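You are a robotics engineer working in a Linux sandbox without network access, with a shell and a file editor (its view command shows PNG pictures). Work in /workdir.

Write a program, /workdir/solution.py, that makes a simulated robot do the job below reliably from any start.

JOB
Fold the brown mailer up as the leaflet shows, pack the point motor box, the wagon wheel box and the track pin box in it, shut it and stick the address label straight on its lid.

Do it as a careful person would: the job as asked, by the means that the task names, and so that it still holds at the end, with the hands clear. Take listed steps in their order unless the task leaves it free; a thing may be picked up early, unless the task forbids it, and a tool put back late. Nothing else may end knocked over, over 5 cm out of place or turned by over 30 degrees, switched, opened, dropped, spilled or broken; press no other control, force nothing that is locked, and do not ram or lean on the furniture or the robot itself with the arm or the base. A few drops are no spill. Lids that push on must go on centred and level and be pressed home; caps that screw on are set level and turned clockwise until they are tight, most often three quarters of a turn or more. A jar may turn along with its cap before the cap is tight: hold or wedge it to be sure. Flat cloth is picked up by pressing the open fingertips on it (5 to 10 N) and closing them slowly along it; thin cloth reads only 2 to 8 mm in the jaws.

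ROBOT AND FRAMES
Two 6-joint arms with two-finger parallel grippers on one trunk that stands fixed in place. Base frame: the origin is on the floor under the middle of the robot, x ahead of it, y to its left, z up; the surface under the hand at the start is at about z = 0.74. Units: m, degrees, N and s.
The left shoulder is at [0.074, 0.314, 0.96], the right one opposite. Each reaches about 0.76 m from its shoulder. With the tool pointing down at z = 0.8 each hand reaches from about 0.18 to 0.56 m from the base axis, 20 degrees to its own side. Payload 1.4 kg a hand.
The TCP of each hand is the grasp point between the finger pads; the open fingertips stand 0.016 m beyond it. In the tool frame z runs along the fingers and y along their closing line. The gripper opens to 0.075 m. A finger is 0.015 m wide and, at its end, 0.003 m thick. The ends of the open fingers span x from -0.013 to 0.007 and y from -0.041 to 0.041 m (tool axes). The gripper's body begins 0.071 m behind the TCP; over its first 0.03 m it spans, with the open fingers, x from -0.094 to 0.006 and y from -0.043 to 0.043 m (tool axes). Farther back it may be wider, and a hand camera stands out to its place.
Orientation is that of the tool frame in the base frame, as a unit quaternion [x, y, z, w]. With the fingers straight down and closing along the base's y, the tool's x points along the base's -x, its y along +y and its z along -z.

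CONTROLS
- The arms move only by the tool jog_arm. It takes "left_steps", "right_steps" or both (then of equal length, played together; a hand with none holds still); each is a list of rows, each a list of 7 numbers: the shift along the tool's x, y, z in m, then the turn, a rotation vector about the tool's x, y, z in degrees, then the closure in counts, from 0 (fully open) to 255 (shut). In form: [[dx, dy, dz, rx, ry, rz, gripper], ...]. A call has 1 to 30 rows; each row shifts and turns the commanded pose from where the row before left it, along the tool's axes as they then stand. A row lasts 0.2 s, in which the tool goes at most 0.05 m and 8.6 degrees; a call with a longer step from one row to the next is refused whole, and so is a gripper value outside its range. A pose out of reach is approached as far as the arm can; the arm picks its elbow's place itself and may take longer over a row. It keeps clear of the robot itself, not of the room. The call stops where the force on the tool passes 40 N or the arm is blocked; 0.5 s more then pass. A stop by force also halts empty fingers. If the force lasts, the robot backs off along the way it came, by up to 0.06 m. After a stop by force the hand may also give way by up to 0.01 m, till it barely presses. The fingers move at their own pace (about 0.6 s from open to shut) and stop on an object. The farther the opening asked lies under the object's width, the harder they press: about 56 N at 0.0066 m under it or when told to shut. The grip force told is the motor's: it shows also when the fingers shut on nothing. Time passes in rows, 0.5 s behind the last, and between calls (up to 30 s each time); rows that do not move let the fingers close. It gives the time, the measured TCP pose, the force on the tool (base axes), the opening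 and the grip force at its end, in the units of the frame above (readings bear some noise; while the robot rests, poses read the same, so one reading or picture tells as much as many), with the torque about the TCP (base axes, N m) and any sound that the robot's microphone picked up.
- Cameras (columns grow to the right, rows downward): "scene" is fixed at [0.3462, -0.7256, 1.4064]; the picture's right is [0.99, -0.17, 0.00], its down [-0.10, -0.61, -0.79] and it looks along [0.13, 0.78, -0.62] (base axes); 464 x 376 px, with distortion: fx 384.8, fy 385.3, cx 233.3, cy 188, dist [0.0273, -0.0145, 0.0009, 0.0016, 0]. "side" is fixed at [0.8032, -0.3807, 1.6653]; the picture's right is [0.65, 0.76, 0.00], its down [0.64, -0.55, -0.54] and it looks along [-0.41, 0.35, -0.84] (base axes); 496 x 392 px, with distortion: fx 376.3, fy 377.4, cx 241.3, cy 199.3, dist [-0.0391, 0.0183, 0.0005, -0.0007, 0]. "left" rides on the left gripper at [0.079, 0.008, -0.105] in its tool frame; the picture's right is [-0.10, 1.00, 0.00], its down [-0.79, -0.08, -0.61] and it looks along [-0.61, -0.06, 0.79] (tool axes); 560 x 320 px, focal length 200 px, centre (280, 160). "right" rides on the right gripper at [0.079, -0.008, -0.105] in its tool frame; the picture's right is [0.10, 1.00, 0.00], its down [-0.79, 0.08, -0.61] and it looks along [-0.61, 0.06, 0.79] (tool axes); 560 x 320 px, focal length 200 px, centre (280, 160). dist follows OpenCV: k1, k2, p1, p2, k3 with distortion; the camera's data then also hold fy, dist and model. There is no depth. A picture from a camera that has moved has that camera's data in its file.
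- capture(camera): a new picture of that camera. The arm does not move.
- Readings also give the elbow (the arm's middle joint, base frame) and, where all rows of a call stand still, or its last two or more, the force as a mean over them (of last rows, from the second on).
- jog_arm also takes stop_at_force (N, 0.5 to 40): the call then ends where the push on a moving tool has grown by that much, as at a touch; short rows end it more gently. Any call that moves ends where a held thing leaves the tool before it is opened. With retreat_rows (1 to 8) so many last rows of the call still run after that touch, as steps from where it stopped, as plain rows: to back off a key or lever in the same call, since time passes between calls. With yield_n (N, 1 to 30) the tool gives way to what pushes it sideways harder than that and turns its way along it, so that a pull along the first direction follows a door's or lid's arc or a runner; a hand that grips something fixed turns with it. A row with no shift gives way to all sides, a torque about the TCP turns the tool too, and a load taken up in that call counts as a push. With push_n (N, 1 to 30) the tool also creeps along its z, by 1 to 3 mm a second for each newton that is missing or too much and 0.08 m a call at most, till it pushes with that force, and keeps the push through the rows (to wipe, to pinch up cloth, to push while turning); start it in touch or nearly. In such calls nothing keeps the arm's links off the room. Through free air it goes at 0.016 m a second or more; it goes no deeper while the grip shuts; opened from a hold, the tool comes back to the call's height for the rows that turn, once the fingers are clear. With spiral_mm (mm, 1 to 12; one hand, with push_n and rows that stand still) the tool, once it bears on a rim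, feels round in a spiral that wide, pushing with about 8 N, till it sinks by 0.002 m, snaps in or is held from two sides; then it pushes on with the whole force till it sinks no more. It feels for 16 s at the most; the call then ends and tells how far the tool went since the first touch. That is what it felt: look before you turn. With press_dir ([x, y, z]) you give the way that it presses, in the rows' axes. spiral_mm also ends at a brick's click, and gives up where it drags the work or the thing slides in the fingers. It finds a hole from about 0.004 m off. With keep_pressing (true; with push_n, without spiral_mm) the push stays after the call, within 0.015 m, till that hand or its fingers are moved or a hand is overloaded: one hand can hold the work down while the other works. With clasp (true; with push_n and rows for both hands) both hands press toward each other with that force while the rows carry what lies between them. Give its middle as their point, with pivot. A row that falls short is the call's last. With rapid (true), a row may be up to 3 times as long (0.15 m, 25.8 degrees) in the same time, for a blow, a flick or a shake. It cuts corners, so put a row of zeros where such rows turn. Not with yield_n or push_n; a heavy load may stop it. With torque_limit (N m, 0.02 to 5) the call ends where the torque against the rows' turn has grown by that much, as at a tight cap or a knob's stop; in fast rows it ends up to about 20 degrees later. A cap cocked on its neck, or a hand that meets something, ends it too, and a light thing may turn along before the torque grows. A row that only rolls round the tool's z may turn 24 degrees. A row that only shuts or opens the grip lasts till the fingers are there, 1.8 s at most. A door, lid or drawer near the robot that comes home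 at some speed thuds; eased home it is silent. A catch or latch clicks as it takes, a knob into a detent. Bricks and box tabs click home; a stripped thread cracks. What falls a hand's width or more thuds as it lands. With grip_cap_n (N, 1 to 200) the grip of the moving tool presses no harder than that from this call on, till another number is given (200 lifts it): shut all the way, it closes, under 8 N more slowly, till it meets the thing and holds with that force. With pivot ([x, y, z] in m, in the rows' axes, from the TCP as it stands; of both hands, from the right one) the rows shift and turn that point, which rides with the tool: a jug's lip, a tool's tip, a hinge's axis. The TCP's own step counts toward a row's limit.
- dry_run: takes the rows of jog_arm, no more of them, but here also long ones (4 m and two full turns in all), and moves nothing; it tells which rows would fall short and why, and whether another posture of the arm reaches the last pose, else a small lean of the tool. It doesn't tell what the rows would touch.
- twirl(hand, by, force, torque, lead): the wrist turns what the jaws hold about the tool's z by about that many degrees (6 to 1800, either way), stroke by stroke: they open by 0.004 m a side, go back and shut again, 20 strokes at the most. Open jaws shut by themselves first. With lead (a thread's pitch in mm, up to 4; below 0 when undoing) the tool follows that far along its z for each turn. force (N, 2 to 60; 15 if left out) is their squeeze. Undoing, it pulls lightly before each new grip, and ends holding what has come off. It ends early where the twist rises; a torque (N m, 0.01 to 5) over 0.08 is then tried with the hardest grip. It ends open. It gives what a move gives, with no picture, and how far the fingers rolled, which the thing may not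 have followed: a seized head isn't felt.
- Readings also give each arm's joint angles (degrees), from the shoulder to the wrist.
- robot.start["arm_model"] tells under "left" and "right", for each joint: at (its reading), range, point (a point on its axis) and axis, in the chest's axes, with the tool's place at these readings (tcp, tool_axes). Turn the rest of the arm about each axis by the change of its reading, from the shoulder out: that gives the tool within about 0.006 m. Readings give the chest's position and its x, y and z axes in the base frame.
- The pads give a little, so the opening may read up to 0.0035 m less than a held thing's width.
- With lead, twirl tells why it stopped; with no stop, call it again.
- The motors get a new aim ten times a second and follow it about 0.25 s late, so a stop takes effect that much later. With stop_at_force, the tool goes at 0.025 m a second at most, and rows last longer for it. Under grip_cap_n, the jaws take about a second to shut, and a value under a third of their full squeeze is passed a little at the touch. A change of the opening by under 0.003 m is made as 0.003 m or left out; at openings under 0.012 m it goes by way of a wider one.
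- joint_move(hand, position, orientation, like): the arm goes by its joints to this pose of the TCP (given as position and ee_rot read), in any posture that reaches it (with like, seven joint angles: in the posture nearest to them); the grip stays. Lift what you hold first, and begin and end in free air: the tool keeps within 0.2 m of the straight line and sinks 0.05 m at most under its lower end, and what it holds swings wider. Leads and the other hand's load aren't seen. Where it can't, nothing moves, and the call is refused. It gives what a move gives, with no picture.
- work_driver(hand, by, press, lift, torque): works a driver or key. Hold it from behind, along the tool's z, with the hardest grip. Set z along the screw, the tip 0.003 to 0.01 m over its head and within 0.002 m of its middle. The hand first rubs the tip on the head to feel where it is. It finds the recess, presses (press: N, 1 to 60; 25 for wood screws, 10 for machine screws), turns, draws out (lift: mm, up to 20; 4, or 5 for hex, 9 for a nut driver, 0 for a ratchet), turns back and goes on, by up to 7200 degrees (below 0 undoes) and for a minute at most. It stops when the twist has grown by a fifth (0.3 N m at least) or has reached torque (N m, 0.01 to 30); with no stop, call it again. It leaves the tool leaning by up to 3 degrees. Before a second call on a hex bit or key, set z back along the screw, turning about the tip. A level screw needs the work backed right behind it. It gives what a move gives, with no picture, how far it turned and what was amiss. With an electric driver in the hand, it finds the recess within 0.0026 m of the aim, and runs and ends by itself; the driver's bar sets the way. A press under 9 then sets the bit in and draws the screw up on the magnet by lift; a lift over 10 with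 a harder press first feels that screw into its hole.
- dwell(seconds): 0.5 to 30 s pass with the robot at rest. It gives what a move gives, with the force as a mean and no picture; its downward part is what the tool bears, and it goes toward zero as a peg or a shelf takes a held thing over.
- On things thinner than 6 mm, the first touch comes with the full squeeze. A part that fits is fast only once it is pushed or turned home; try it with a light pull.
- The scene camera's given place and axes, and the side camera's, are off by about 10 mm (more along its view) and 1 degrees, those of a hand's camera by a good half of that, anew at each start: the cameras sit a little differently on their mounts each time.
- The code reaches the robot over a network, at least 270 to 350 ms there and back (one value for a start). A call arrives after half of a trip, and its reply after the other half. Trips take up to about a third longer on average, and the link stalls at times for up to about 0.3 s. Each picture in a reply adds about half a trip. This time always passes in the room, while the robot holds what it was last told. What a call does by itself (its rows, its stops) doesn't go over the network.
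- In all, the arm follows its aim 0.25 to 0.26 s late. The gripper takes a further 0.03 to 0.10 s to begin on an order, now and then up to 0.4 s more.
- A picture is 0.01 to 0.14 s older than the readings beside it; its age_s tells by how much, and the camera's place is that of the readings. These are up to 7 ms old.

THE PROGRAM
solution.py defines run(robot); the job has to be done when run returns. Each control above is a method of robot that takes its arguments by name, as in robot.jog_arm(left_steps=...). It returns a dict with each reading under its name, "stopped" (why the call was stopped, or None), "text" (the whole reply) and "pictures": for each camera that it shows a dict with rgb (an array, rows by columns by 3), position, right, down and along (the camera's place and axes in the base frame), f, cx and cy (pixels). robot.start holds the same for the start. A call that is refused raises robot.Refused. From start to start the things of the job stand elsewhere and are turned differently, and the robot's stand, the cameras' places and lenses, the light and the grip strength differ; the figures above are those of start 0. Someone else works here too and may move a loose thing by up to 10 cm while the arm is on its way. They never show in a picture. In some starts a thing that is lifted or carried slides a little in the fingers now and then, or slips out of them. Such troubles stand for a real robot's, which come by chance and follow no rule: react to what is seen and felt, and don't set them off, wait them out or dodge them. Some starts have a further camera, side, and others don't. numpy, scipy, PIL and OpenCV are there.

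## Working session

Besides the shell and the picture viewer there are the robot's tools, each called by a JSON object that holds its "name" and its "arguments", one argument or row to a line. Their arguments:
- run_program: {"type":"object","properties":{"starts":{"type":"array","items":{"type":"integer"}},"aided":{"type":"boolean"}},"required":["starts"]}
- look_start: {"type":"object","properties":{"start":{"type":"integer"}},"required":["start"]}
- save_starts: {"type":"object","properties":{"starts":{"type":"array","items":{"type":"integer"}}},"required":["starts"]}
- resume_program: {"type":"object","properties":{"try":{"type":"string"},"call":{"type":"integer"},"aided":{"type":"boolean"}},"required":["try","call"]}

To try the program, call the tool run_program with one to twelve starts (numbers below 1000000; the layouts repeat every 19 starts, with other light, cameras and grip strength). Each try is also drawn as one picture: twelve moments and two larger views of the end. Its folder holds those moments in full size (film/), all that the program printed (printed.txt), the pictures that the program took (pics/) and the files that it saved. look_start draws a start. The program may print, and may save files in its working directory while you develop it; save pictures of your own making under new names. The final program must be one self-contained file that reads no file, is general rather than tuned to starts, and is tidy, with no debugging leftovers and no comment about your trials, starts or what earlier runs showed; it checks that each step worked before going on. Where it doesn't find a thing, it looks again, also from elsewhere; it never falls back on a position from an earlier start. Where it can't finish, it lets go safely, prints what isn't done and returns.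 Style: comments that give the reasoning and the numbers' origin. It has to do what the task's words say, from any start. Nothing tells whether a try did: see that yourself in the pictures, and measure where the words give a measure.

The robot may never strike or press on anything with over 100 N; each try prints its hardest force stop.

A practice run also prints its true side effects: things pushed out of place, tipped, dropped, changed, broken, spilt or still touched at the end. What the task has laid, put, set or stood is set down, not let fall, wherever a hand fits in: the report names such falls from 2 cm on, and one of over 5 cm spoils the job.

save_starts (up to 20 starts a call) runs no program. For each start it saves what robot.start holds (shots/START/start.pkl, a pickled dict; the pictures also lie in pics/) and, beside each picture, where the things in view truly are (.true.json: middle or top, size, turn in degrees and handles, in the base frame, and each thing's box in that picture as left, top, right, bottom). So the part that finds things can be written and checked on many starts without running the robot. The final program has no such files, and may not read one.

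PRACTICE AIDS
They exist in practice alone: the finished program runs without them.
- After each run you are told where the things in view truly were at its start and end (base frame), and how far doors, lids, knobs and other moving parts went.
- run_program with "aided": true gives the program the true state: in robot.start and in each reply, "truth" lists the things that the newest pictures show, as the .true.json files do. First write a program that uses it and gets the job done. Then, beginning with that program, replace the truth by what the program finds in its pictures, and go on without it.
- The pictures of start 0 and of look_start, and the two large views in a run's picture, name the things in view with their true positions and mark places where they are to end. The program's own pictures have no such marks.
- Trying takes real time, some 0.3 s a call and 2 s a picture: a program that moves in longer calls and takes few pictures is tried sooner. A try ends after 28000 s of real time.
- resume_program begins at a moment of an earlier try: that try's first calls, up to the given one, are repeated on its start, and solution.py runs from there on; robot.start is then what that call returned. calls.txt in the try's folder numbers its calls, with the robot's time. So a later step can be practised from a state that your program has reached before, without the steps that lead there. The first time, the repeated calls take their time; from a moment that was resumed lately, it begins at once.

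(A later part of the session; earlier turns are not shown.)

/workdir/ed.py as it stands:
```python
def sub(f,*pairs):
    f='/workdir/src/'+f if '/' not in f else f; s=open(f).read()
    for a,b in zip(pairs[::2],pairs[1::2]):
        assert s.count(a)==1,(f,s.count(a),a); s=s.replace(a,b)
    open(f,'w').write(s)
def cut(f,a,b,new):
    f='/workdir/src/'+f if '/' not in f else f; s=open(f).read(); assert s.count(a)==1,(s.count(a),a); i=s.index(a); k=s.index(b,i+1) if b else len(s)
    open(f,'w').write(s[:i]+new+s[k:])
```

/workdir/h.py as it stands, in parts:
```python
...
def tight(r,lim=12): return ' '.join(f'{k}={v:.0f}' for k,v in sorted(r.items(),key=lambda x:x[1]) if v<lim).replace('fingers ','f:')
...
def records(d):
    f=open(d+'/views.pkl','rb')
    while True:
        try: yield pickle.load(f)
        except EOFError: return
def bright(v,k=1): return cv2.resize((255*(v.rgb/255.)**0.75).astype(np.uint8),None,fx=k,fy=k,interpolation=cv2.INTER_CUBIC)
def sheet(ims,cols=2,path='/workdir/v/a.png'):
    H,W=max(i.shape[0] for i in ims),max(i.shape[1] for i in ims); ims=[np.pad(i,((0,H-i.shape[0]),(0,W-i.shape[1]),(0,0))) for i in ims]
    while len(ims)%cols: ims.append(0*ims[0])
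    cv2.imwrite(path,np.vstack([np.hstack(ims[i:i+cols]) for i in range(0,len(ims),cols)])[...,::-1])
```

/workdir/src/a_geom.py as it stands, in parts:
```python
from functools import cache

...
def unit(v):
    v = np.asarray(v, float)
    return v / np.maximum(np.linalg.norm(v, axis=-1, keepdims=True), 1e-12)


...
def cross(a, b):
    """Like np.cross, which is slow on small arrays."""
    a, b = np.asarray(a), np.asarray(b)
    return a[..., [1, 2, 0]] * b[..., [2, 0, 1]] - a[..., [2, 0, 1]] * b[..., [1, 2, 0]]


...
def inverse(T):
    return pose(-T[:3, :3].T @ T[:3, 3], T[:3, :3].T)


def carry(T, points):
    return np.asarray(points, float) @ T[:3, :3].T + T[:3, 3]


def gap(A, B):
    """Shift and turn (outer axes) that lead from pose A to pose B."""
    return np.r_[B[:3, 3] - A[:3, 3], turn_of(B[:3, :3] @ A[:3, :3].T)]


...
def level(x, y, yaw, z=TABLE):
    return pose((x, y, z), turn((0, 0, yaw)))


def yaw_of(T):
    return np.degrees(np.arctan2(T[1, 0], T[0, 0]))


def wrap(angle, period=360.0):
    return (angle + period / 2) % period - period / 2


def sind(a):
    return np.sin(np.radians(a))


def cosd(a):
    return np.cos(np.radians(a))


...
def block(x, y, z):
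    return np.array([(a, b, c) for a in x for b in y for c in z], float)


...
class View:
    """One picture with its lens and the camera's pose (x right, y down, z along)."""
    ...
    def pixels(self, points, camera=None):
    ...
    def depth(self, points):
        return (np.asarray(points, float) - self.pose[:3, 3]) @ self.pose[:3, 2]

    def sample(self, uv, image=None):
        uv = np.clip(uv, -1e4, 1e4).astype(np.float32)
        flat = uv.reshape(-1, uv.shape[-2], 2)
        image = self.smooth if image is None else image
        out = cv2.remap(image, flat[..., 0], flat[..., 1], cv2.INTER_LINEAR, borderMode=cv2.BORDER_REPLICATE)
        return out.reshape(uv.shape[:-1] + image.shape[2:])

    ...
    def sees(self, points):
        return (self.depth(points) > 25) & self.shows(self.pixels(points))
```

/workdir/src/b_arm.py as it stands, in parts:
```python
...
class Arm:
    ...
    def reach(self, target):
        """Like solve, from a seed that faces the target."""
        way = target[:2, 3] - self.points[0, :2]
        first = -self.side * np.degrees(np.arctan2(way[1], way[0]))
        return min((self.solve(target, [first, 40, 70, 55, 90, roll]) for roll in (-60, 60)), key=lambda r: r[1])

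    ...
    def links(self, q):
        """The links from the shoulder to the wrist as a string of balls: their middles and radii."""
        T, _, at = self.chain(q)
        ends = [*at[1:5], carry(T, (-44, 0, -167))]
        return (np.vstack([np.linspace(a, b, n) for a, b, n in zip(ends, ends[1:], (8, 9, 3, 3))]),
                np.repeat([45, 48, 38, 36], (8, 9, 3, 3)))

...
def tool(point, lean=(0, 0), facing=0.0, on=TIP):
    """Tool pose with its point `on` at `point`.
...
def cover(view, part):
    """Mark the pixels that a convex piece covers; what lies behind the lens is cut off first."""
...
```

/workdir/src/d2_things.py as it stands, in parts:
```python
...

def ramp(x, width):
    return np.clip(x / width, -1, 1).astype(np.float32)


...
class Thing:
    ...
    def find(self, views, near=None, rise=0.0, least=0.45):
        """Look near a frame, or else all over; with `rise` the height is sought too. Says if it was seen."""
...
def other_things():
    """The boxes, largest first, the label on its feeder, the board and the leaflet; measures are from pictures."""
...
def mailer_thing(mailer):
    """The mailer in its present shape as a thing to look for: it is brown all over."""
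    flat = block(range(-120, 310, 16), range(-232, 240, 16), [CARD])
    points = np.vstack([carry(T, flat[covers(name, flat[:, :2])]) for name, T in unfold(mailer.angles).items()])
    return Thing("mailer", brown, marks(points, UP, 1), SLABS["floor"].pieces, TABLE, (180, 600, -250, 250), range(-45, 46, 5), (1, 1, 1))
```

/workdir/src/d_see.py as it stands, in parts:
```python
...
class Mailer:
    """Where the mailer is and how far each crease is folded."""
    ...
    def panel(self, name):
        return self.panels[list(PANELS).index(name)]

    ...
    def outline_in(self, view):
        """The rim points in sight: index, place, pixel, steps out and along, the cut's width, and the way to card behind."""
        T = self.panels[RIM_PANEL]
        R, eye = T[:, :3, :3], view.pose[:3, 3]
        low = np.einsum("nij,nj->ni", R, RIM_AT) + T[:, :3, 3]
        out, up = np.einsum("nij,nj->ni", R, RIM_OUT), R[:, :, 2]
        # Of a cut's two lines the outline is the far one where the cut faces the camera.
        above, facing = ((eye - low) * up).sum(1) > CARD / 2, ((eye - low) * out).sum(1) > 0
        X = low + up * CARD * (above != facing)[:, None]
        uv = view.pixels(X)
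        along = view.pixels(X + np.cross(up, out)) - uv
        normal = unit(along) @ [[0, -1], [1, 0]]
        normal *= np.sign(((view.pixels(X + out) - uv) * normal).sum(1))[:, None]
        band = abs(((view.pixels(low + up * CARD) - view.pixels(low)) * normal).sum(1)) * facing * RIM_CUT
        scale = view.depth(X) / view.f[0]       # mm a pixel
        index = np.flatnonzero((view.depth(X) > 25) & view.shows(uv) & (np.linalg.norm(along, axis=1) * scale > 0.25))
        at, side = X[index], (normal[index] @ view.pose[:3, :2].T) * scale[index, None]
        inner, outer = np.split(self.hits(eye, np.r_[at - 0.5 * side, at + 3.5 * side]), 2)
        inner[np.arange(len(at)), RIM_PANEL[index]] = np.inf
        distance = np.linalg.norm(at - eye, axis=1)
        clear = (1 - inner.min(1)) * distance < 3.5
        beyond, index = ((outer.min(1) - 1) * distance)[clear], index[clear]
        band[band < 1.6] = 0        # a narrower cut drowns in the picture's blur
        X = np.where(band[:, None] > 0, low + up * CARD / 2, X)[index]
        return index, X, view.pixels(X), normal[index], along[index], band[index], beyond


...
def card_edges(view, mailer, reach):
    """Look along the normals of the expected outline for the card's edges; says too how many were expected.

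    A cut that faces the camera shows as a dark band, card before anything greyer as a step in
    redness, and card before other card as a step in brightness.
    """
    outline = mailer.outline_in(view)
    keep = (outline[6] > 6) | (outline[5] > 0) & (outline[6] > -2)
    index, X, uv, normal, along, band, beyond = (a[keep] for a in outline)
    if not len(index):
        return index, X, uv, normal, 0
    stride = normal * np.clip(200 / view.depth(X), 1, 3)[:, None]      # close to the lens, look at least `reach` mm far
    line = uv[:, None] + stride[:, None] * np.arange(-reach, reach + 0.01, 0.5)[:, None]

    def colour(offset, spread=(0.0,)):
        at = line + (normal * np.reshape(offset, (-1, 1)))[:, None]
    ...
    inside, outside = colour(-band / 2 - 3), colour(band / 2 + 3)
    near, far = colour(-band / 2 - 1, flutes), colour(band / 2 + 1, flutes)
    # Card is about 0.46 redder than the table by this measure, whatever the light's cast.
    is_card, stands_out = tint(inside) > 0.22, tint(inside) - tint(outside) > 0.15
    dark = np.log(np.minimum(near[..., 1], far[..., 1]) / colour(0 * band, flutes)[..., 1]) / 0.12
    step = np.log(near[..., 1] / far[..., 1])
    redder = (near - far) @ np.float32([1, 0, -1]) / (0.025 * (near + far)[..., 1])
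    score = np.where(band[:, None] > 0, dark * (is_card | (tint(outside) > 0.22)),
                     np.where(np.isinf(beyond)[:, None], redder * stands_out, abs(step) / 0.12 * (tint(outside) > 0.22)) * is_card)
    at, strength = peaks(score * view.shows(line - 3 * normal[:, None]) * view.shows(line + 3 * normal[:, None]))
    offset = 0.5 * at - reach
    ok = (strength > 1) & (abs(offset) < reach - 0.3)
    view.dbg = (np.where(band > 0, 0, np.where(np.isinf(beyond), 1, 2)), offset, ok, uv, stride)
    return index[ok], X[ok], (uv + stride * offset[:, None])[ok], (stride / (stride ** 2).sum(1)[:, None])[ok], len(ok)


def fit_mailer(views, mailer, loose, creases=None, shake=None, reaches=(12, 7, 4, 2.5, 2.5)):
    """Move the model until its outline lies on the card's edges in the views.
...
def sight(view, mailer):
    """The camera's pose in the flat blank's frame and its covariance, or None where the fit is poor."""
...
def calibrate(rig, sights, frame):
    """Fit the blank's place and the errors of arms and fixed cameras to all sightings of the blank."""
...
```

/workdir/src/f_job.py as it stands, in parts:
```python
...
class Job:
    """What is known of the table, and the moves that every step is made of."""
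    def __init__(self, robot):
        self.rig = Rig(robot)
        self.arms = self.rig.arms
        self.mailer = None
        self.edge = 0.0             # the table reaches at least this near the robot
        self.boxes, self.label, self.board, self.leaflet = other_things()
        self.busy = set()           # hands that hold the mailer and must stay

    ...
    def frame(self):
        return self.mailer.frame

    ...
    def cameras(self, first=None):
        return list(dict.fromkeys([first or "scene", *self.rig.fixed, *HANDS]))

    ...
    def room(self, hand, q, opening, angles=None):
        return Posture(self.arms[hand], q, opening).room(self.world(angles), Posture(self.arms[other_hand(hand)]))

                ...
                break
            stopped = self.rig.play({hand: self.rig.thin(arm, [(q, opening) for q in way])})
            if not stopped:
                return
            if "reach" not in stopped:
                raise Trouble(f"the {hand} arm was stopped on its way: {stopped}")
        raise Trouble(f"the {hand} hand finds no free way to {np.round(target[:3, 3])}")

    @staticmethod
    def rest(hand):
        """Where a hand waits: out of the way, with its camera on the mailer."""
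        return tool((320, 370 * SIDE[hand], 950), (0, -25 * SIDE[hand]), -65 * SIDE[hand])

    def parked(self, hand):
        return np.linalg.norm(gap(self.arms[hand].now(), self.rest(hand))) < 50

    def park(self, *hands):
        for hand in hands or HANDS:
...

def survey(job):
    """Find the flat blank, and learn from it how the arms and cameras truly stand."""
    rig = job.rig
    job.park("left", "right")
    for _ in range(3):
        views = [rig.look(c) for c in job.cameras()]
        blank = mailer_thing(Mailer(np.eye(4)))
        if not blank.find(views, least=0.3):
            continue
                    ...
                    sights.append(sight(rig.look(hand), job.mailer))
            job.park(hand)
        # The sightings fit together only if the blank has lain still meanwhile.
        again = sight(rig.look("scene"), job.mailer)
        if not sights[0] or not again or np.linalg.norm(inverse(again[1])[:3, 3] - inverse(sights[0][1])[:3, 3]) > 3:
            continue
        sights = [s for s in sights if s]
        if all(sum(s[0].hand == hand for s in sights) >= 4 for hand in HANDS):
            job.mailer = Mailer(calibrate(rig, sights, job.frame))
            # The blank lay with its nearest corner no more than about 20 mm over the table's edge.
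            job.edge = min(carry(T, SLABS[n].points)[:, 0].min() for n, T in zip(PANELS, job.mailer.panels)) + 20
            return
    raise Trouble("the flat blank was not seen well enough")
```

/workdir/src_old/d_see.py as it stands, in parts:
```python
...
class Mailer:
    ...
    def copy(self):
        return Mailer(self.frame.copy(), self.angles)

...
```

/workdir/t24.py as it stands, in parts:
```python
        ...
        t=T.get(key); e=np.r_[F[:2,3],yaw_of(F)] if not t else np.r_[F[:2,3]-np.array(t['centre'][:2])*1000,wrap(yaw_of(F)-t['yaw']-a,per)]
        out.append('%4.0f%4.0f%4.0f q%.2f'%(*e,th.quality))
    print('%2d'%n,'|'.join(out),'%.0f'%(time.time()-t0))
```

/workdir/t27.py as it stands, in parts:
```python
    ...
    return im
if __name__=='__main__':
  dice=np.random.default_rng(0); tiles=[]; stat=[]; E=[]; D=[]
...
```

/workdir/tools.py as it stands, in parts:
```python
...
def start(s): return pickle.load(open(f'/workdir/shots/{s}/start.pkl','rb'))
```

{"name": "run_program", "arguments": {
  "starts": [1,6,10,12],
  "aided": true
}}

```text
start 1: the program ran to its end; ended at 188 s after 107 calls; force stops 0; side effects: none; picture: runs/073_start1/film.png
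truly, at the start (base frame, m): brown mailer middle [0.28, 0.033, 0.741], turned -68.0 degrees; point motor box middle [0.299, 0.508, 0.754], turned 14.0 degrees; brown mailer inside top [0.284, 0.034, 0.743], turned -68.0 degrees; wagon wheel box middle [0.318, 0.429, 0.754], turned 14.0 degrees; track pin box middle [0.338, 0.349, 0.754], turned 14.0 degrees; address label middle [0.411, -0.299, 0.815], turned -113.0 degrees; brown mailer front wall middle [0.194, -0.001, 0.741], turned to -0.0 degrees (shut 90.0, open 0.0); order board middle [0.318, 0.431, 0.743], turned 14.0 degrees; brown mailer back wall middle [0.367, 0.067, 0.741], turned to -0.0 degrees (shut 90.0, open 0.0); brown mailer right outer wall middle [0.328, -0.088, 0.741], turned to -0.0 degrees (shut 90.0, open 0.0); brown mailer right front ear middle [0.237, -0.108, 0.741], turned to -0.0 degrees (shut 90.0, open 0.0); brown mailer left inner wall middle [0.203, 0.227, 0.741], turned to 0.0 degrees (shut 90.0, open 0.0); brown mailer left outer wall middle [0.232, 0.154, 0.741], turned to -0.0 degrees (shut 90.0, open 0.0); brown mailer left front ear middle [0.153, 0.106, 0.741], turned to -0.0 degrees (shut 90.0, open 0.0); brown mailer right back ear middle [0.408, -0.041, 0.741], turned to 0.0 degrees (shut 90.0, open 0.0); brown mailer right wall top middle [0.343, -0.125, 0.741], turned to 0.0 degrees (shut 90.0, open 0.0)
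truly, at the end (base frame, m): brown mailer middle [0.28, 0.033, 0.741], turned -68.0 degrees; point motor box middle [0.299, 0.508, 0.754], turned 14.0 degrees; brown mailer inside top [0.284, 0.034, 0.743], turned -68.0 degrees; wagon wheel box middle [0.318, 0.429, 0.754], turned 14.0 degrees; track pin box middle [0.338, 0.349, 0.754], turned 14.0 degrees; address label middle [0.411, -0.299, 0.815], turned -113.0 degrees; order board middle [0.318, 0.431, 0.743], turned 14.0 degrees; label feeder middle [0.451, -0.316, 0.777], turned -113.0 degrees; brown mailer left inner wall middle [0.203, 0.227, 0.741], turned to 0.0 degrees (shut 90.0, open 0.0); brown mailer left lid wing middle [0.411, 0.202, 0.741], turned to 0.0 degrees (shut 90.0, open 0.0); brown mailer left back ear middle [0.323, 0.174, 0.741], turned to 0.0 degrees (shut 90.0, open 0.0); brown mailer left wall top middle [0.218, 0.191, 0.741], turned to 0.0 degrees (shut 90.0, open 0.0); brown mailer right inner wall middle [0.357, -0.162, 0.741], turned to 0.0 degrees (shut 90.0, open 0.0); brown mailer left outer wall middle [0.232, 0.154, 0.741], turned to -0.0 degrees (shut 90.0, open 0.0); brown mailer right wall top middle [0.343, -0.125, 0.741], turned to 0.0 degrees (shut 90.0, open 0.0); brown mailer right front ear middle [0.237, -0.108, 0.741], turned to -0.0 degrees (shut 90.0, open 0.0)
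truly, parts that move: brown mailer front wall turns from 90 (shut) to 0 (open) degrees: -0 at the start, -0 to -0 on the way, -0 at the end; brown mailer back wall turns from 90 (shut) to 0 (open) degrees: -0 at the start, -0 to -0 on the way, -0 at the end; brown mailer right outer wall turns from 90 (shut) to 0 (open) degrees: -0 at the start, -0 to -0 on the way, -0 at the end; brown mailer right front ear turns from 90 (shut) to 0 (open) degrees: -0 at the start, -0 to -0 on the way, -0 at the end; brown mailer left inner wall turns from 90 (shut) to 0 (open) degrees: 0 at the start, 0 to 0 on the way, 0 at the end; brown mailer left outer wall turns from 90 (shut) to 0 (open) degrees: -0 at the start, -0 to -0 on the way, -0 at the end; brown mailer left front ear turns from 90 (shut) to 0 (open) degrees: -0 at the start, -0 to -0 on the way, -0 at the end; brown mailer right back ear turns from 90 (shut) to 0 (open) degrees: 0 at the start, 0 to 0 on the way, 0 at the end

start 6: the program ran to its end; ended at 181 s after 107 calls; force stops 0; side effects: none; picture: runs/073_start6/film.png
truly, at the start (base frame, m): brown mailer middle [0.265, -0.067, 0.741], turned -111.0 degrees; point motor box middle [0.327, 0.282, 0.754], turned 124.0 degrees; brown mailer inside top [0.269, -0.068, 0.743], turned -111.0 degrees; wagon wheel box middle [0.395, 0.328, 0.754], turned 124.0 degrees; track pin box middle [0.463, 0.374, 0.754], turned 124.0 degrees; address label middle [0.375, -0.424, 0.815], turned -68.0 degrees; brown mailer front wall middle [0.179, -0.034, 0.741], turned to 0.0 degrees (shut 90.0, open 0.0); brown mailer back wall middle [0.352, -0.1, 0.741], turned to -0.0 degrees (shut 90.0, open 0.0); brown mailer left inner wall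 middle [0.339, 0.129, 0.741], turned to 0.0 degrees (shut 90.0, open 0.0); brown mailer left outer wall middle [0.311, 0.055, 0.741], turned to -0.0 degrees (shut 90.0, open 0.0); order board middle [0.393, 0.327, 0.743], turned 124.0 degrees; brown mailer left wall top middle [0.325, 0.092, 0.741], turned to 0.0 degrees (shut 90.0, open 0.0); brown mailer right outer wall middle [0.219, -0.189, 0.741], turned to -0.0 degrees (shut 90.0, open 0.0); brown mailer left front ear middle [0.22, 0.073, 0.741], turned to -0.0 degrees (shut 90.0, open 0.0); brown mailer left back ear middle [0.392, 0.008, 0.741], turned to 0.0 degrees (shut 90.0, open 0.0); brown mailer right front ear middle [0.139, -0.142, 0.741], turned to -0.0 degrees (shut 90.0, open 0.0)
truly, at the end (base frame, m): brown mailer middle [0.265, -0.067, 0.741], turned -111.0 degrees; point motor box middle [0.327, 0.282, 0.754], turned 124.0 degrees; brown mailer inside top [0.269, -0.068, 0.743], turned -111.0 degrees; wagon wheel box middle [0.395, 0.328, 0.754], turned 124.0 degrees; track pin box middle [0.463, 0.374, 0.754], turned 124.0 degrees; address label middle [0.375, -0.424, 0.815], turned -68.0 degrees; label feeder middle [0.415, -0.407, 0.777], turned -68.0 degrees; order board middle [0.393, 0.327, 0.743], turned 124.0 degrees; brown mailer right lid wing middle [0.399, -0.234, 0.741], turned to 0.0 degrees (shut 90.0, open 0.0); brown mailer right back ear middle [0.31, -0.207, 0.741], turned to 0.0 degrees (shut 90.0, open 0.0); brown mailer right inner wall middle [0.191, -0.262, 0.741], turned to 0.0 degrees (shut 90.0, open 0.0); brown mailer right wall top middle [0.205, -0.226, 0.741], turned to 0.0 degrees (shut 90.0, open 0.0); brown mailer right outer wall middle [0.219, -0.189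, 0.741], turned to -0.0 degrees (shut 90.0, open 0.0); brown mailer left inner wall middle [0.339, 0.129, 0.741], turned to 0.0 degrees (shut 90.0, open 0.0); brown mailer lid middle [0.438, -0.132, 0.741], turned to -0.0 degrees (shut 90.0, open 0.0); brown mailer back wall middle [0.352, -0.1, 0.741], turned to -0.0 degrees (shut 90.0, open 0.0)
truly, parts that move: brown mailer front wall turns from 90 (shut) to 0 (open) degrees: 0 at the start, 0 to 0 on the way, 0 at the end; brown mailer back wall turns from 90 (shut) to 0 (open) degrees: -0 at the start, -0 to -0 on the way, -0 at the end; brown mailer left inner wall turns from 90 (shut) to 0 (open) degrees: 0 at the start, 0 to 0 on the way, 0 at the end; brown mailer left outer wall turns from 90 (shut) to 0 (open) degrees: -0 at the start, -0 to -0 on the way, -0 at the end; brown mailer left wall top turns from 90 (shut) to 0 (open) degrees: 0 at the start, 0 to 0 on the way, 0 at the end; brown mailer right outer wall turns from 90 (shut) to 0 (open) degrees: -0 at the start, -0 to -0 on the way, -0 at the end; brown mailer left front ear turns from 90 (shut) to 0 (open) degrees: -0 at the start, -0 to -0 on the way, -0 at the end; brown mailer left back ear turns from 90 (shut) to 0 (open) degrees: 0 at the start, 0 to 0 on the way, 0 at the end

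start 10: the program ran to its end; ended at 154 s after 105 calls; force stops 0; side effects: none; picture: runs/073_start10/film.png
truly, at the start (base frame, m): brown mailer middle [0.404, -0.066, 0.741], turned -109.0 degrees; point motor box middle [0.59, 0.319, 0.754], turned 55.0 degrees; brown mailer inside top [0.408, -0.067, 0.743], turned -109.0 degrees; wagon wheel box middle [0.656, 0.272, 0.754], turned 55.0 degrees; track pin box middle [0.723, 0.224, 0.754], turned 55.0 degrees; address label middle [0.527, -0.417, 0.815], turned -69.0 degrees; brown mailer right inner wall middle [0.337, -0.264, 0.741], turned to 0.0 degrees (shut 90.0, open 0.0); brown mailer right wall top middle [0.35, -0.227, 0.741], turned to 0.0 degrees (shut 90.0, open 0.0); brown mailer right outer wall middle [0.363, -0.189, 0.741], turned to -0.0 degrees (shut 90.0, open 0.0); label feeder middle [0.567, -0.401, 0.777], turned -69.0 degrees; brown mailer right front ear middle [0.281, -0.146, 0.741], turned to -0.0 degrees (shut 90.0, open 0.0); brown mailer right back ear middle [0.454, -0.204, 0.741], turned to 0.0 degrees (shut 90.0, open 0.0); brown mailer right lid wing middle [0.543, -0.228, 0.741], turned to 0.0 degrees (shut 90.0, open 0.0)
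truly, at the end (base frame, m): brown mailer middle [0.41, -0.066, 0.741], turned -109.0 degrees; point motor box middle [0.59, 0.319, 0.754], turned 55.0 degrees; brown mailer inside top [0.414, -0.067, 0.743], turned -109.0 degrees; wagon wheel box middle [0.656, 0.272, 0.754], turned 55.0 degrees; track pin box middle [0.723, 0.224, 0.754], turned 55.0 degrees; address label middle [0.527, -0.417, 0.815], turned -69.0 degrees; brown mailer right inner wall middle [0.343, -0.263, 0.742], turned to -0.0 degrees (shut 90.0, open 0.0); brown mailer right wall top middle [0.355, -0.226, 0.742], turned to -0.0 degrees (shut 90.0, open 0.0); brown mailer right outer wall middle [0.368, -0.189, 0.742], turned to 0.0 degrees (shut 90.0, open 0.0); label feeder middle [0.567, -0.401, 0.777], turned -69.0 degrees; brown mailer right back ear middle [0.46, -0.204, 0.742], turned to 0.0 degrees (shut 90.0, open 0.0); brown mailer right front ear middle [0.286, -0.145, 0.742], turned to 0.0 degrees (shut 90.0, open 0.0); brown mailer right lid wing middle [0.549, -0.228, 0.742], turned to 0.0 degrees (shut 90.0, open 0.0); brown mailer left inner wall middle [0.478, 0.132, 0.742], turned to -0.0 degrees (shut 90.0, open 0.0); brown mailer left front ear middle [0.361, 0.073, 0.742], turned to -0.0 degrees (shut 90.0, open 0.0); brown mailer left wall top middle [0.465, 0.095, 0.742], turned to -0.0 degrees (shut 90.0, open 0.0)
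truly, parts that move: brown mailer right inner wall turns from 90 (shut) to 0 (open) degrees: 0 at the start, 0 to 0 on the way, -0 at the end; brown mailer right wall top turns from 90 (shut) to 0 (open) degrees: 0 at the start, 0 to 0 on the way, -0 at the end; brown mailer right outer wall turns from 90 (shut) to 0 (open) degrees: -0 at the start, -0 to -0 on the way, 0 at the end; brown mailer right front ear turns from 90 (shut) to 0 (open) degrees: -0 at the start, -0 to -0 on the way, 0 at the end; brown mailer right back ear turns from 90 (shut) to 0 (open) degrees: 0 at the start, 0 to 0 on the way, 0 at the end; brown mailer right lid wing turns from 90 (shut) to 0 (open) degrees: 0 at the start, 0 to 0 on the way, 0 at the end; brown mailer left inner wall turns from 90 (shut) to 0 (open) degrees: 0 at the start, 0 to 0 on the way, -0 at the end; brown mailer left front ear turns from 90 (shut) to 0 (open) degrees: -0 at the start, -0 to -0 on the way, -0 at the end

start 12: the program ran to its end; ended at 180 s after 107 calls; force stops 0; side effects: none; picture: runs/073_start12/film.png
truly, at the start (base frame, m): brown mailer middle [0.387, -0.019, 0.741], turned -96.0 degrees; point motor box middle [0.513, 0.348, 0.754], turned 99.0 degrees; brown mailer inside top [0.391, -0.019, 0.743], turned -96.0 degrees; wagon wheel box middle [0.594, 0.36, 0.754], turned 99.0 degrees; track pin box middle [0.675, 0.372, 0.754], turned 99.0 degrees; address label middle [0.5, -0.393, 0.815], turned -67.0 degrees; brown mailer right inner wall middle [0.366, -0.227, 0.741], turned to 0.0 degrees (shut 90.0, open 0.0); label feeder middle [0.54, -0.376, 0.777], turned -67.0 degrees; brown mailer right wall top middle [0.37, -0.188, 0.741], turned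 to 0.0 degrees (shut 90.0, open 0.0); brown mailer right outer wall middle [0.374, -0.148, 0.741], turned to -0.0 degrees (shut 90.0, open 0.0); brown mailer right front ear middle [0.284, -0.124, 0.741], turned to -0.0 degrees (shut 90.0, open 0.0); brown mailer right back ear middle [0.467, -0.142, 0.741], turned to 0.0 degrees (shut 90.0, open 0.0); brown mailer left inner wall middle [0.407, 0.189, 0.741], turned to 0.0 degrees (shut 90.0, open 0.0)
truly, at the end (base frame, m): brown mailer middle [0.387, -0.019, 0.741], turned -96.0 degrees; point motor box middle [0.513, 0.348, 0.754], turned 99.0 degrees; brown mailer inside top [0.391, -0.019, 0.743], turned -96.0 degrees; wagon wheel box middle [0.594, 0.36, 0.754], turned 99.0 degrees; track pin box middle [0.675, 0.372, 0.754], turned 99.0 degrees; address label middle [0.5, -0.393, 0.815], turned -67.0 degrees; brown mailer right inner wall middle [0.366, -0.227, 0.741], turned to 0.0 degrees (shut 90.0, open 0.0); label feeder middle [0.54, -0.376, 0.777], turned -67.0 degrees; brown mailer right wall top middle [0.37, -0.188, 0.741], turned to 0.0 degrees (shut 90.0, open 0.0); brown mailer left inner wall middle [0.407, 0.189, 0.741], turned to 0.0 degrees (shut 90.0, open 0.0); brown mailer right outer wall middle [0.374, -0.148, 0.741], turned to -0.0 degrees (shut 90.0, open 0.0); brown mailer left wall top middle [0.403, 0.15, 0.741], turned to 0.0 degrees (shut 90.0, open 0.0); brown mailer right front ear middle [0.284, -0.124, 0.741], turned to -0.0 degrees (shut 90.0, open 0.0); brown mailer left front ear middle [0.307, 0.105, 0.741], turned to -0.0 degrees (shut 90.0, open 0.0); order board middle [0.592, 0.36, 0.743], turned 99.0 degrees; brown mailer left outer wall middle [0.399, 0.111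, 0.741], turned to -0.0 degrees (shut 90.0, open 0.0)
truly, parts that move: brown mailer right inner wall turns from 90 (shut) to 0 (open) degrees: 0 at the start, 0 to 0 on the way, 0 at the end; brown mailer right wall top turns from 90 (shut) to 0 (open) degrees: 0 at the start, 0 to 0 on the way, 0 at the end; brown mailer right outer wall turns from 90 (shut) to 0 (open) degrees: -0 at the start, -0 to -0 on the way, -0 at the end; brown mailer right front ear turns from 90 (shut) to 0 (open) degrees: -0 at the start, -0 to -0 on the way, -0 at the end; brown mailer right back ear turns from 90 (shut) to 0 (open) degrees: 0 at the start, 0 to 0 on the way, 0 at the end; brown mailer left inner wall turns from 90 (shut) to 0 (open) degrees: 0 at the start, 0 to 0 on the way, 0 at the end; brown mailer left wall top turns from 90 (shut) to 0 (open) degrees: 0 at the start, 0 to 0 on the way, 0 at the end; brown mailer left front ear turns from 90 (shut) to 0 (open) degrees: -0 at the start, -0 to -0 on the way, -0 at the end
```

```bash
cd /workdir; cat > sl <<'E'
#!/bin/bash
# sl RUN [n] [start] [grep -v pattern]
for d in /workdir/runs/$(printf %03d $((10#$1)))_start${3:-*}; do echo "== $(basename $d)"; grep -v '^ *[~^]' $d/log.txt | grep -Ev "${4:-ZZZZ}" | cut -c1-170 | tail -${2:-30}; done
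E
chmod +x sl; ./sl 73 30 '*' 'body'; ls -la --time-style=full-iso runs/073_*/log.txt | cut -c30-
```

```text
== 073_start1
Traceback (most recent call last):
  File "/workdir/h.py", line 68, in runner
    rig=job.rig; survey(job); check(job,'cal'); log('res',rig.dbg,'e',gap(H.B.true_frame(),job.frame)[[0,1,5]])
  File "/workdir/src/f_job.py", line 153, in survey
    raise Trouble("the flat blank was not seen well enough")
lib.Trouble: the flat blank was not seen well enough

== 073_start10
CHECK cal 41 59s cpu9 [409. -62.] -18
res [0.5 0.4 0.6 0.5 0.3 0.6 0.6 0.4] e [4.8 4.2 1.1]
[-0.2, -0.3, 0.3, -0.1, 0.2, 0.3, 0.0, 0.0, 0.0, 0.1, -0.2, 0.1, 0.5, -0.2, -2.5, 0.2, -0.5, 0.1, 3.5, -2.0, -7.6, 0.4, 0.3, 0.0]
left trim [-0.3  0.3 -1.8  0.1  0.1 -0. ] [7.7 0.9 4.7 0.3 2.1 2.4]
left trim [ 0.5  0.2 -2.4  0.5  0.1  0.3] [6.  1.7 2.7 1.9 1.8 6.2]
[0.5, -0.1, 0.2, -1.6, 0.4, 1.5, 0.0, -0.0, 0.0, 0.1, -0.4, 0.0, -0.6, 0.3, -4.1, -0.2, -0.7, 0.2, -0.1, 2.3, -5.9, -0.6, 0.3, -0.1]
right trim [-0.2 -0.  -1.  -0.1  0.1  0. ] [6.  1.  2.2 1.6 1.  7.8]
right trim [-0.8 -0.7  0.7  0.   0.3  0.1] [ 6.1 -0.1  3.9  3.5  3.2  6. ]
CHECK cal2 105 112s cpu11 [411. -64.] -18
== 073_start12
Traceback (most recent call last):
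  File "/workdir/h.py", line 68, in runner
    rig=job.rig; survey(job); check(job,'cal'); log('res',rig.dbg,'e',gap(H.B.true_frame(),job.frame)[[0,1,5]])
  File "/workdir/src/f_job.py", line 153, in survey
    raise Trouble("the flat blank was not seen well enough")
lib.Trouble: the flat blank was not seen well enough

== 073_start6
Traceback (most recent call last):
  File "/workdir/h.py", line 68, in runner
    rig=job.rig; survey(job); check(job,'cal'); log('res',rig.dbg,'e',gap(H.B.true_frame(),job.frame)[[0,1,5]])
  File "/workdir/src/f_job.py", line 153, in survey
    raise Trouble("the flat blank was not seen well enough")
lib.Trouble: the flat blank was not seen well enough

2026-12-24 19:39:18.526540164 +0000 runs/073_start1/log.txt
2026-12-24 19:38:51.596226106 +0000 runs/073_start10/log.txt
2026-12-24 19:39:20.266540228 +0000 runs/073_start12/log.txt
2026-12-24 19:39:20.042540220 +0000 runs/073_start6/log.txt
```

```bash
cd /workdir; cat >> h.py <<'E'
def dbg(v,k=1):
    im=bright(v,k)
    if hasattr(v,'dbg'):
      for t,o,ok,uv,n in zip(*v.dbg): cv2.circle(im,tuple(int(c) for c in (uv+n*o*ok+.5)*k),1 if k>1 else 0,[(0,255,255),(0,255,0),(255,0,255)][t] if ok and abs(o)<1 else (255,0,0),-1)
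    return im[::-1,::-1] if v.hand else im
def tframe(T,n='brown mailer',a=90):
    m=T[n]; return level(m['centre'][0]*1000,m['centre'][1]*1000,m['yaw']+a,TABLE if n=='brown mailer' else m['centre'][2]*1000)
E
cat > t28.py <<'E'
from h import *
ims=[]
for s in (1,6,10,12):
    R=[r for r in records(f'runs/073_start{s}') if r[0]=='view'][:21]; F=tframe(R[5][3]); V=[r[2] for r in R]
    k=4 if V[1].name=='side' else 3; b=mailer_thing(Mailer(np.eye(4))); b.find(V[:k],least=0); print(s,gap(F,b.frame)[[0,1,5]],b.quality); o=''
    for v in V:
        f=fit_mailer([v],Mailer(b.frame),np.zeros(6),shake=(20,4),reaches=(22,14,14,8,4,2.5,2.5)); o+=f' {v.name[:2]}{f.share:.2f}/{f.met}'
        if f.share<.6 and f.met>60 and len(ims)<4 and s in(1,12) and sum(1 for _ in ims)<2*(1+(s==12)): ims.append(dbg(v))
    print(o)
sheet(ims)
E
python3 t28.py
```

```text
1 [-0.4 15.1 -2.6] 0.8393177791499604
 sc0.51/336 si0.97/270 le0.44/261 ri0.41/251 le0.85/185 le0.92/177 le0.60/189 le0.81/149 le0.61/140 le0.77/131 le0.58/159 ri0.80/179 ri0.83/180 ri0.54/217 ri0.78/144 ri0.55/150 ri0.75/108 ri0.62/161 sc0.52/345 sc0.51/337 si0.96/268
6 [-0.9 -0.1  0.6] 0.7729873106142414
 sc0.54/214 si0.41/88 le0.42/278 ri0.50/282 le0.78/189 le0.90/176 le0.48/180 le0.78/134 le0.57/181 le0.91/200 le0.53/157 ri0.96/173 ri0.93/173 ri0.61/176 ri0.79/142 ri0.80/141 ri0.76/111 ri0.67/142 sc0.55/218 sc0.55/219 si0.42/90
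10 [-6.9 10.3 -0.8] 0.9441023193286313
 sc0.64/208 si0.67/334 le0.41/242 ri0.56/304 le0.63/224 le0.78/207 le0.45/230 le0.53/226 le0.68/213 le0.58/204 le0.98/160 le0.47/210 ri0.66/213 ri0.91/203 ri0.49/189 ri0.51/208 ri0.65/170 ri0.59/169 ri0.92/138 ri0.57/194 sc0.64/208
12 [-8.8  1.6  0.2] 0.7332073948145609
 sc0.60/168 si0.61/344 le0.39/228 ri0.46/256 le0.72/220 le0.87/184 le0.41/214 le0.63/171 le0.58/167 le0.99/150 le0.51/216 ri0.67/219 ri0.88/215 ri0.45/221 ri0.70/176 ri0.60/183 ri0.97/155 ri0.53/218 sc0.59/166 sc0.60/167 si0.60/342
```

View /workdir/v/a.png

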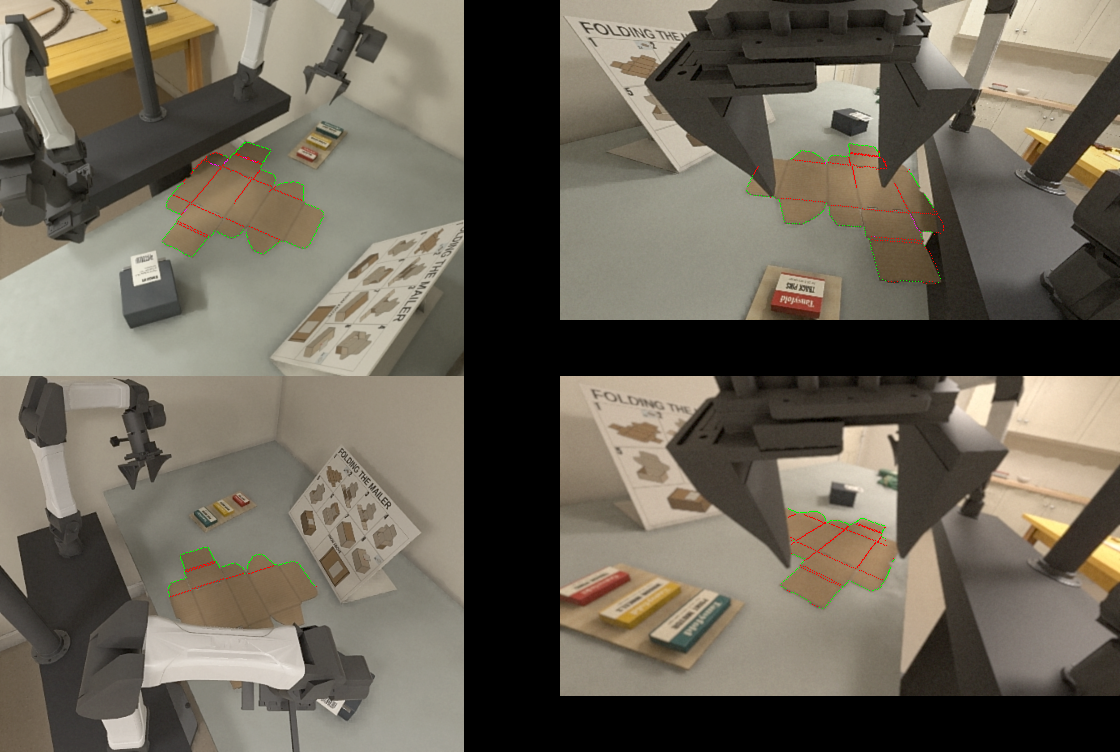

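```bash
cd /workdir; python3 - <<'E'
from ed import *
sub('d_see.py','''        beyond, index = ((outer.min(1) - 1) * distance)[clear], index[clear]
''','''        beyond = np.minimum(outer.min(1), 1e6) - 1
        flush = abs(((at + 3.5 * side - eye) * (1 + beyond[:, None]) + eye - low[index]) * up[index]).sum(1) < 0
        height = (((at + 3.5 * side - eye) * (1 + beyond[:, None]) + eye - low[index]) * up[index]).sum(1)
        beyond = np.where(abs(height - CARD / 2) < 5, 0, beyond * distance)     # card in the same plane makes no edge
        beyond, index = beyond[clear], index[clear]
''','np.isinf(beyond)[:, None], redder','beyond[:, None] > 1e4, redder','np.where(np.isinf(beyond), 1, 2)','np.where(beyond > 1e4, 1, 2)',
'''        flush = abs(((at + 3.5 * side - eye) * (1 + beyond[:, None]) + eye - low[index]) * up[index]).sum(1) < 0
''','','(outline[5] > 0) & (outline[6] > -2)','(outline[5] > 0) & (outline[6] != 0)')
cut('f_job.py','    @staticmethod\n    def rest','    def parked','''    def rest(self, hand):
        """Where a hand waits: aside, facing the mailer, and hiding the least of it from the fixed cameras."""
        if hand not in self.rests:
            arm, k = self.arms[hand], SIDE[hand]
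            eyes = np.array([View(self.rig.robot.start["pictures"][c]).told[:3, 3] for c in self.rig.fixed])[:, None, None]
            rays = unit(block(range(280, 560, 40), range(-180, 181, 60), [780])[:, None] - eyes)

            def hidden(T):
                balls, radii = arm.links(arm.reach(T)[0])
                balls, radii = np.r_[balls, [carry(T, (-30, 0, -80))]], np.r_[radii, 70]
                return (np.linalg.norm(cross(rays, balls - eyes), axis=-1) < radii + 10).any(-1).mean()

            self.rests[hand] = min((tool((x, k * y, 950), (0, -20 * k), -facing * k) for x, y, facing in
                                    ((320, 370, 65), (270, 470, 50), (200, 540, 30), (440, 400, 70))), key=lambda T: round(8 * hidden(T)))
        return self.rests[hand]

''')
sub('f_job.py','''        self.busy = set()  ''','''        self.rests = {}
        self.busy = set()  ''')
E
python3 t28.py; python3 t27.py | tail -4; python3 -c "
from h import *
for s in range(19):
  st=pickle.load(open(f'shots/{s}/start.pkl','rb')); j=Job(type('R',(),{'start':st})); print(s,(np.array(st['pictures']['scene']['position'])*1000).round(),[(j.rest(h)[:2,3].round(),round(j.arms[h].reach(j.rest(h))[1]),tight(j.room(h,j.arms[h].reach(j.rest(h))[0],75),20)) for h in HANDS])
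" | sed 's/array//g'
```

```text
1 [-0.4 15.1 -2.6] 0.8393177791499604
 sc0.89/309 si0.97/270 le0.79/249 ri0.87/250 le0.98/185 le0.92/177 le0.95/185 le0.97/149 le0.91/143 le0.77/131 le0.99/159 ri0.99/179 ri0.91/180 ri0.92/202 ri0.97/144 ri0.88/149 ri0.75/108 ri0.96/154 sc0.90/312 sc0.89/310 si0.96/268
6 [-0.9 -0.1  0.6] 0.7729873106142414
 sc0.97/214 si0.79/88 le0.86/266 ri0.89/265 le0.95/189 le0.91/176 le0.89/176 le0.92/134 le0.87/180 le0.91/200 le0.97/155 ri0.98/173 ri0.93/173 ri0.98/176 ri0.96/142 ri0.97/141 ri0.76/111 ri0.98/142 sc0.98/218 sc0.99/219 si0.83/91
10 [-6.9 10.3 -0.8] 0.9441023193286313
 sc0.99/207 si0.93/321 le0.88/204 ri0.95/300 le0.94/223 le0.92/206 le0.91/204 le0.95/216 le0.96/199 le0.98/203 le0.98/160 le0.94/195 ri0.99/213 ri0.97/203 ri0.94/188 ri0.95/199 ri0.94/166 ri0.97/169 ri0.92/138 ri0.98/190 sc0.99/208
12 [-8.8  1.6  0.2] 0.7332073948145609
 sc0.99/167 si0.99/343 le0.91/227 ri0.92/257 le0.97/220 le0.89/184 le0.85/214 le0.85/168 le0.91/165 le0.99/150 le0.93/211 ri0.98/215 ri0.92/215 ri0.92/218 ri0.98/174 ri0.97/182 ri0.97/155 ri0.98/217 sc0.99/166 sc0.99/167 si0.99/342
0 4653 0.5718891038039974 [-0.6 -0.2 -0.   0.2  0.5]
1 21941 0.916867964085502 [-0.4 -0.2 -0.   0.2  0.7]
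2 4300 0.7613953488372093 [-1.  -0.3 -0.   0.4  1. ]
467 [0.9 2.7 5.9] [[0.14, 0.21, 0.09, 0.61], [0.82, 0.98, 0.44, 0.79], [2.15, 2.18, 0.92, 0.88]]
0 [ 346. -726. 1406.] [(([321., 373.]), 0, ''), (([ 203., -544.]), 10, '')]
1 [ 856. -415. 1553.] [(([321., 373.]), 0, ''), (([ 321., -373.]), 0, '')]
2 [ 615. -688. 1515.] [(([321., 373.]), 0, ''), (([ 321., -373.]), 0, '')]
3 [ 202. -737. 1456.] [(([321., 373.]), 0, ''), (([ 203., -544.]), 10, '')]
4 [ 112.  510. 1689.] [(([272., 473.]), 0, ''), (([ 321., -373.]), 0, '')]
5 [ 292. -804. 1536.] [(([321., 373.]), 0, ''), (([ 203., -544.]), 10, '')]
6 [ 504. -622. 1590.] [(([321., 373.]), 0, ''), (([ 203., -544.]), 10, '')]
7 [  836. -1233.  1794.] [(([321., 373.]), 0, ''), (([ 203., -544.]), 10, '')]
8 [ 292. -559. 1599.] [(([321., 373.]), 0, ''), (([ 272., -473.]), 0, '')]
9 [ 850. -432. 1640.] [(([321., 373.]), 0, ''), (([ 321., -373.]), 0, '')]
10 [ 256. -587. 1640.] [(([321., 373.]), 0, ''), (([ 272., -473.]), 0, '')]
11 [ 356. -566. 1685.] [(([321., 373.]), 0, ''), (([ 272., -473.]), 0, '')]
12 [ 166. -552. 1624.] [(([321., 373.]), 0, ''), (([ 272., -473.]), 0, '')]
13 [ 278. -554. 1654.] [(([321., 373.]), 0, ''), (([ 272., -473.]), 0, '')]
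14 [ 191. -658. 1588.] [(([321., 373.]), 0, ''), (([ 203., -544.]), 10, '')]
15 [ 690. -532. 1590.] [(([321., 373.]), 0, ''), (([ 321., -373.]), 0, '')]
16 [ 722. -984. 1557.] [(([321., 373.]), 0, ''), (([ 321., -373.]), 0, '')]
17 [ -161. -1285.  1837.] [(([321., 373.]), 0, ''), (([ 321., -373.]), 0, '')]
18 [ 732. -456. 1619.] [(([321., 373.]), 0, ''), (([ 203., -544.]), 10, '')]Traceback (most recent call last):
  File "/workdir/t28.py", line 10, in <module>
    sheet(ims)
    ~~~~~^^^^^
  File "/workdir/h.py", line 78, in sheet
    H,W=max(i.shape[0] for i in ims),max(i.shape[1] for i in ims); ims=[np.pad(i,((0,H-i.shape[0]),(0,W-i.shape[1]),(0,0))) for i in ims]
        ~~~^^^^^^^^^^^^^^^^^^^^^^^^^
ValueError: max() iterable argument is empty
```

```bash
cd /workdir; python3 - <<'E'
from ed import *
sub('f_job.py','tool((x, k * y, 950), (0, -20 * k), -facing * k)','tool((x, k * y, 950), (20 * cosd(facing), -20 * k * sind(facing)), -facing * k)',
'''            job.mailer = Mailer(calibrate(rig, sights, job.frame))
''','''            job.mailer = Mailer(calibrate(rig, sights, job.frame))
            for view, seen, _ in sights:
                view.pose = job.frame @ seen
            find_neighbours(job, [s[0] for s in sights])
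''','''def survey(job):''','''def find_neighbours(job, views):
    """Find what lies round the mailer, so that it can be kept clear of."""
    views = [masked(view, job.mailer, PANELS) for view in views]
    for thing in (job.label, job.leaflet, *job.boxes, job.board):
        thing.find(views, least=0.3)


def survey(job):''')
sub('d2_things.py','def ramp(','''def masked(view, mailer, panels):
    """The view with these panels of the mailer counted as hidden."""
    view = copy(view)
    view.hidden = view.hidden.copy()
    for name in panels:
        cover(view, carry(mailer.panel(name), SLABS[name].pieces[0]))
    return view


def ramp(''')
sub('a_geom.py','from functools','from copy import copy\nfrom functools')
E
cat > t29.py <<'E'
from h import *
import copy as C
def cal(d):
    job=pickle.load(open(d+'/ck_last.pkl','rb'))[1]; R=[r for r in records(d) if r[0]=='view']; V=[r[2] for r in R]; k=4 if V[1].name=='side' else 3
    V=V[:next(i for i,v in enumerate(V) if i and v.name=='scene')]
    b=mailer_thing(Mailer(np.eye(4))); b.find(V[:k],least=0); S=[s for v in V if (s:=sight(v,Mailer(b.frame)))]
    job.mailer=Mailer(calibrate(job.rig,S,b.frame))
    for v,seen,_ in S: v.pose=job.frame@seen
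    return job,[s[0] for s in S],R[len(V)][3]
def report(job,T):
    out=['M%s'%gap(tframe(T),job.frame)[[0,1,5]].round()]
    for th,key,a,per in [*[(b,b.name,0,180) for b in job.boxes],(job.label,'address label',90,360),(job.board,'order board',0,180),(job.leaflet,None,0,0)]:
        F=th.frame
        if F is None: out.append('NONE q%.2f'%getattr(th,'quality',-9)); continue
        t=T.get(key); e=np.r_[F[:2,3],yaw_of(F)] if not t else np.r_[F[:2,3]-np.array(t['centre'][:2])*1000,wrap(yaw_of(F)-t['yaw']-a,per)]
        out.append('%4.0f%4.0f%4.0f q%.2f'%(*e,th.quality))
    return '|'.join(out)
if __name__=='__main__':
  for s in (1,6,10,12):
    job,V,T=cal(f'runs/073_start{s}'); t=time.time(); job.boxes,job.label,job.board,job.leaflet=other_things(); find_neighbours(job,V); print(s,report(job,T),round(time.time()-t),job.rig.dbg.max().round(1))
E
python3 t29.py
```

```text
1 M[7. 9. 2.]|NONE q0.17|  -1  -7   3 q0.36|  -1  -4  -1 q0.39|  24  11   3 q0.44|  -9  13   2 q0.73| 714  49   8 q0.83 5 1.4
6 M[-5.  2.  1.]| -11   6  -1 q0.44| -12   6  -1 q0.51| -12   8  -0 q0.57|   3   4   0 q0.38| -10   6   2 q0.69| 664  45 -13 q0.83 6 1.2
10 M[7. 5. 1.]|  -8 -12  16 q0.30|   5   8   1 q0.50|   5   9   3 q0.59|  14   5   1 q0.47| 659 281  56 q0.67| 832 -91 -11 q0.86 6 1.3
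12 M[-4.  9.  2.]| -16  15   2 q0.44| -15  16   3 q0.47| -12  19   1 q0.61|   9  10   3 q0.50| -12  16   1 q0.66| 756  56 -10 q0.88 5 1.1
```

```bash
cd /workdir; cat > t30.py <<'E'
from t29 import *
ims=[]
for s in (1,10,12):
    job,V,T=cal(f'runs/073_start{s}'); G=job.frame@inverse(tframe(T)); c=(G@tframe(T,'wagon wheel box',0))[:3,3]; bx=other_things()[0]; n=0
    for v in V:
        if v.sees(c[None])[0] and n<3 and (v.hand or n==0):
            u=v.pixels(c); k=120/(150*v.f[0]/v.depth(c)); W=lambda im:cv2.warpAffine(im,np.array([[k,0,120-k*u[0]],[0,k,100-k*u[1]]]),(240,200),flags=cv2.INTER_LINEAR)
            ims.append(np.vstack([W(bright(v)),W((127+127*np.dstack([b.likeness(v) for b in bx[::-1]])).astype(np.uint8))])); n+=1
            o=[]
            for b in bx:
                p=carry(G@tframe(T,b.name,0),[(0,.3*b.size[1],8),(0,-.3*b.size[1],8)]); o.append([tuple(float(v.sample(v.pixels(x[None])[None],im)[0,0].round(2)) for im in (v.red,v.blue,v.light)) for x in p])
            print(s,v.name,[min(x,key=lambda t:t[2]) for x in o])
sheet(ims,5)
E
python3 t30.py
```

```text
1 scene [(-0.07999999821186066, -0.03999999910593033, -0.28999999165534973), (0.18000000715255737, -0.46000000834465027, 0.03999999910593033), (0.5099999904632568, -0.10999999940395355, -0.4399999976158142)]
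1 right [(0.029999999329447746, -0.09000000357627869, -0.550000011920929), (0.17000000178813934, -0.36000001430511475, -0.10000000149011612), (0.38999998569488525, -0.10000000149011612, -0.36000001430511475)]
1 right [(0.05000000074505806, -0.09000000357627869, -0.3499999940395355), (0.14000000059604645, -0.25, -0.019999999552965164), (0.20000000298023224, -0.05999999865889549, -0.1899999976158142)]
10 scene [(-0.15000000596046448, 0.009999999776482582, -0.15000000596046448), (0.1899999976158142, -0.6200000047683716, 0.11999999731779099), (0.5899999737739563, -0.11999999731779099, -0.44999998807907104)]
10 left [(-0.14000000059604645, -0.019999999552965164, -0.23000000417232513), (0.18000000715255737, -0.6200000047683716, 0.10000000149011612), (0.5099999904632568, -0.07999999821186066, -0.3400000035762787)]
10 right [(-0.07000000029802322, -0.009999999776482582, -0.12999999523162842), (0.15000000596046448, -0.38999998569488525, 0.10999999940395355), (0.3799999952316284, -0.10000000149011612, -0.2800000011920929)]
12 scene [(-0.20999999344348907, -0.009999999776482582, -0.30000001192092896), (0.20999999344348907, -0.75, 0.07000000029802322), (0.7200000286102295, -0.12999999523162842, -0.6600000262260437)]
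12 left [(-0.2800000011920929, -0.009999999776482582, -0.550000011920929), (0.25, -0.8399999737739563, -0.07000000029802322), (0.8999999761581421, -0.10000000149011612, -1.0199999809265137)]
12 right [(-0.10999999940395355, -0.009999999776482582, -0.33000001311302185), (0.20000000298023224, -0.47999998927116394, -0.019999999552965164), (0.550000011920929, -0.10999999940395355, -0.5899999737739563)]
```

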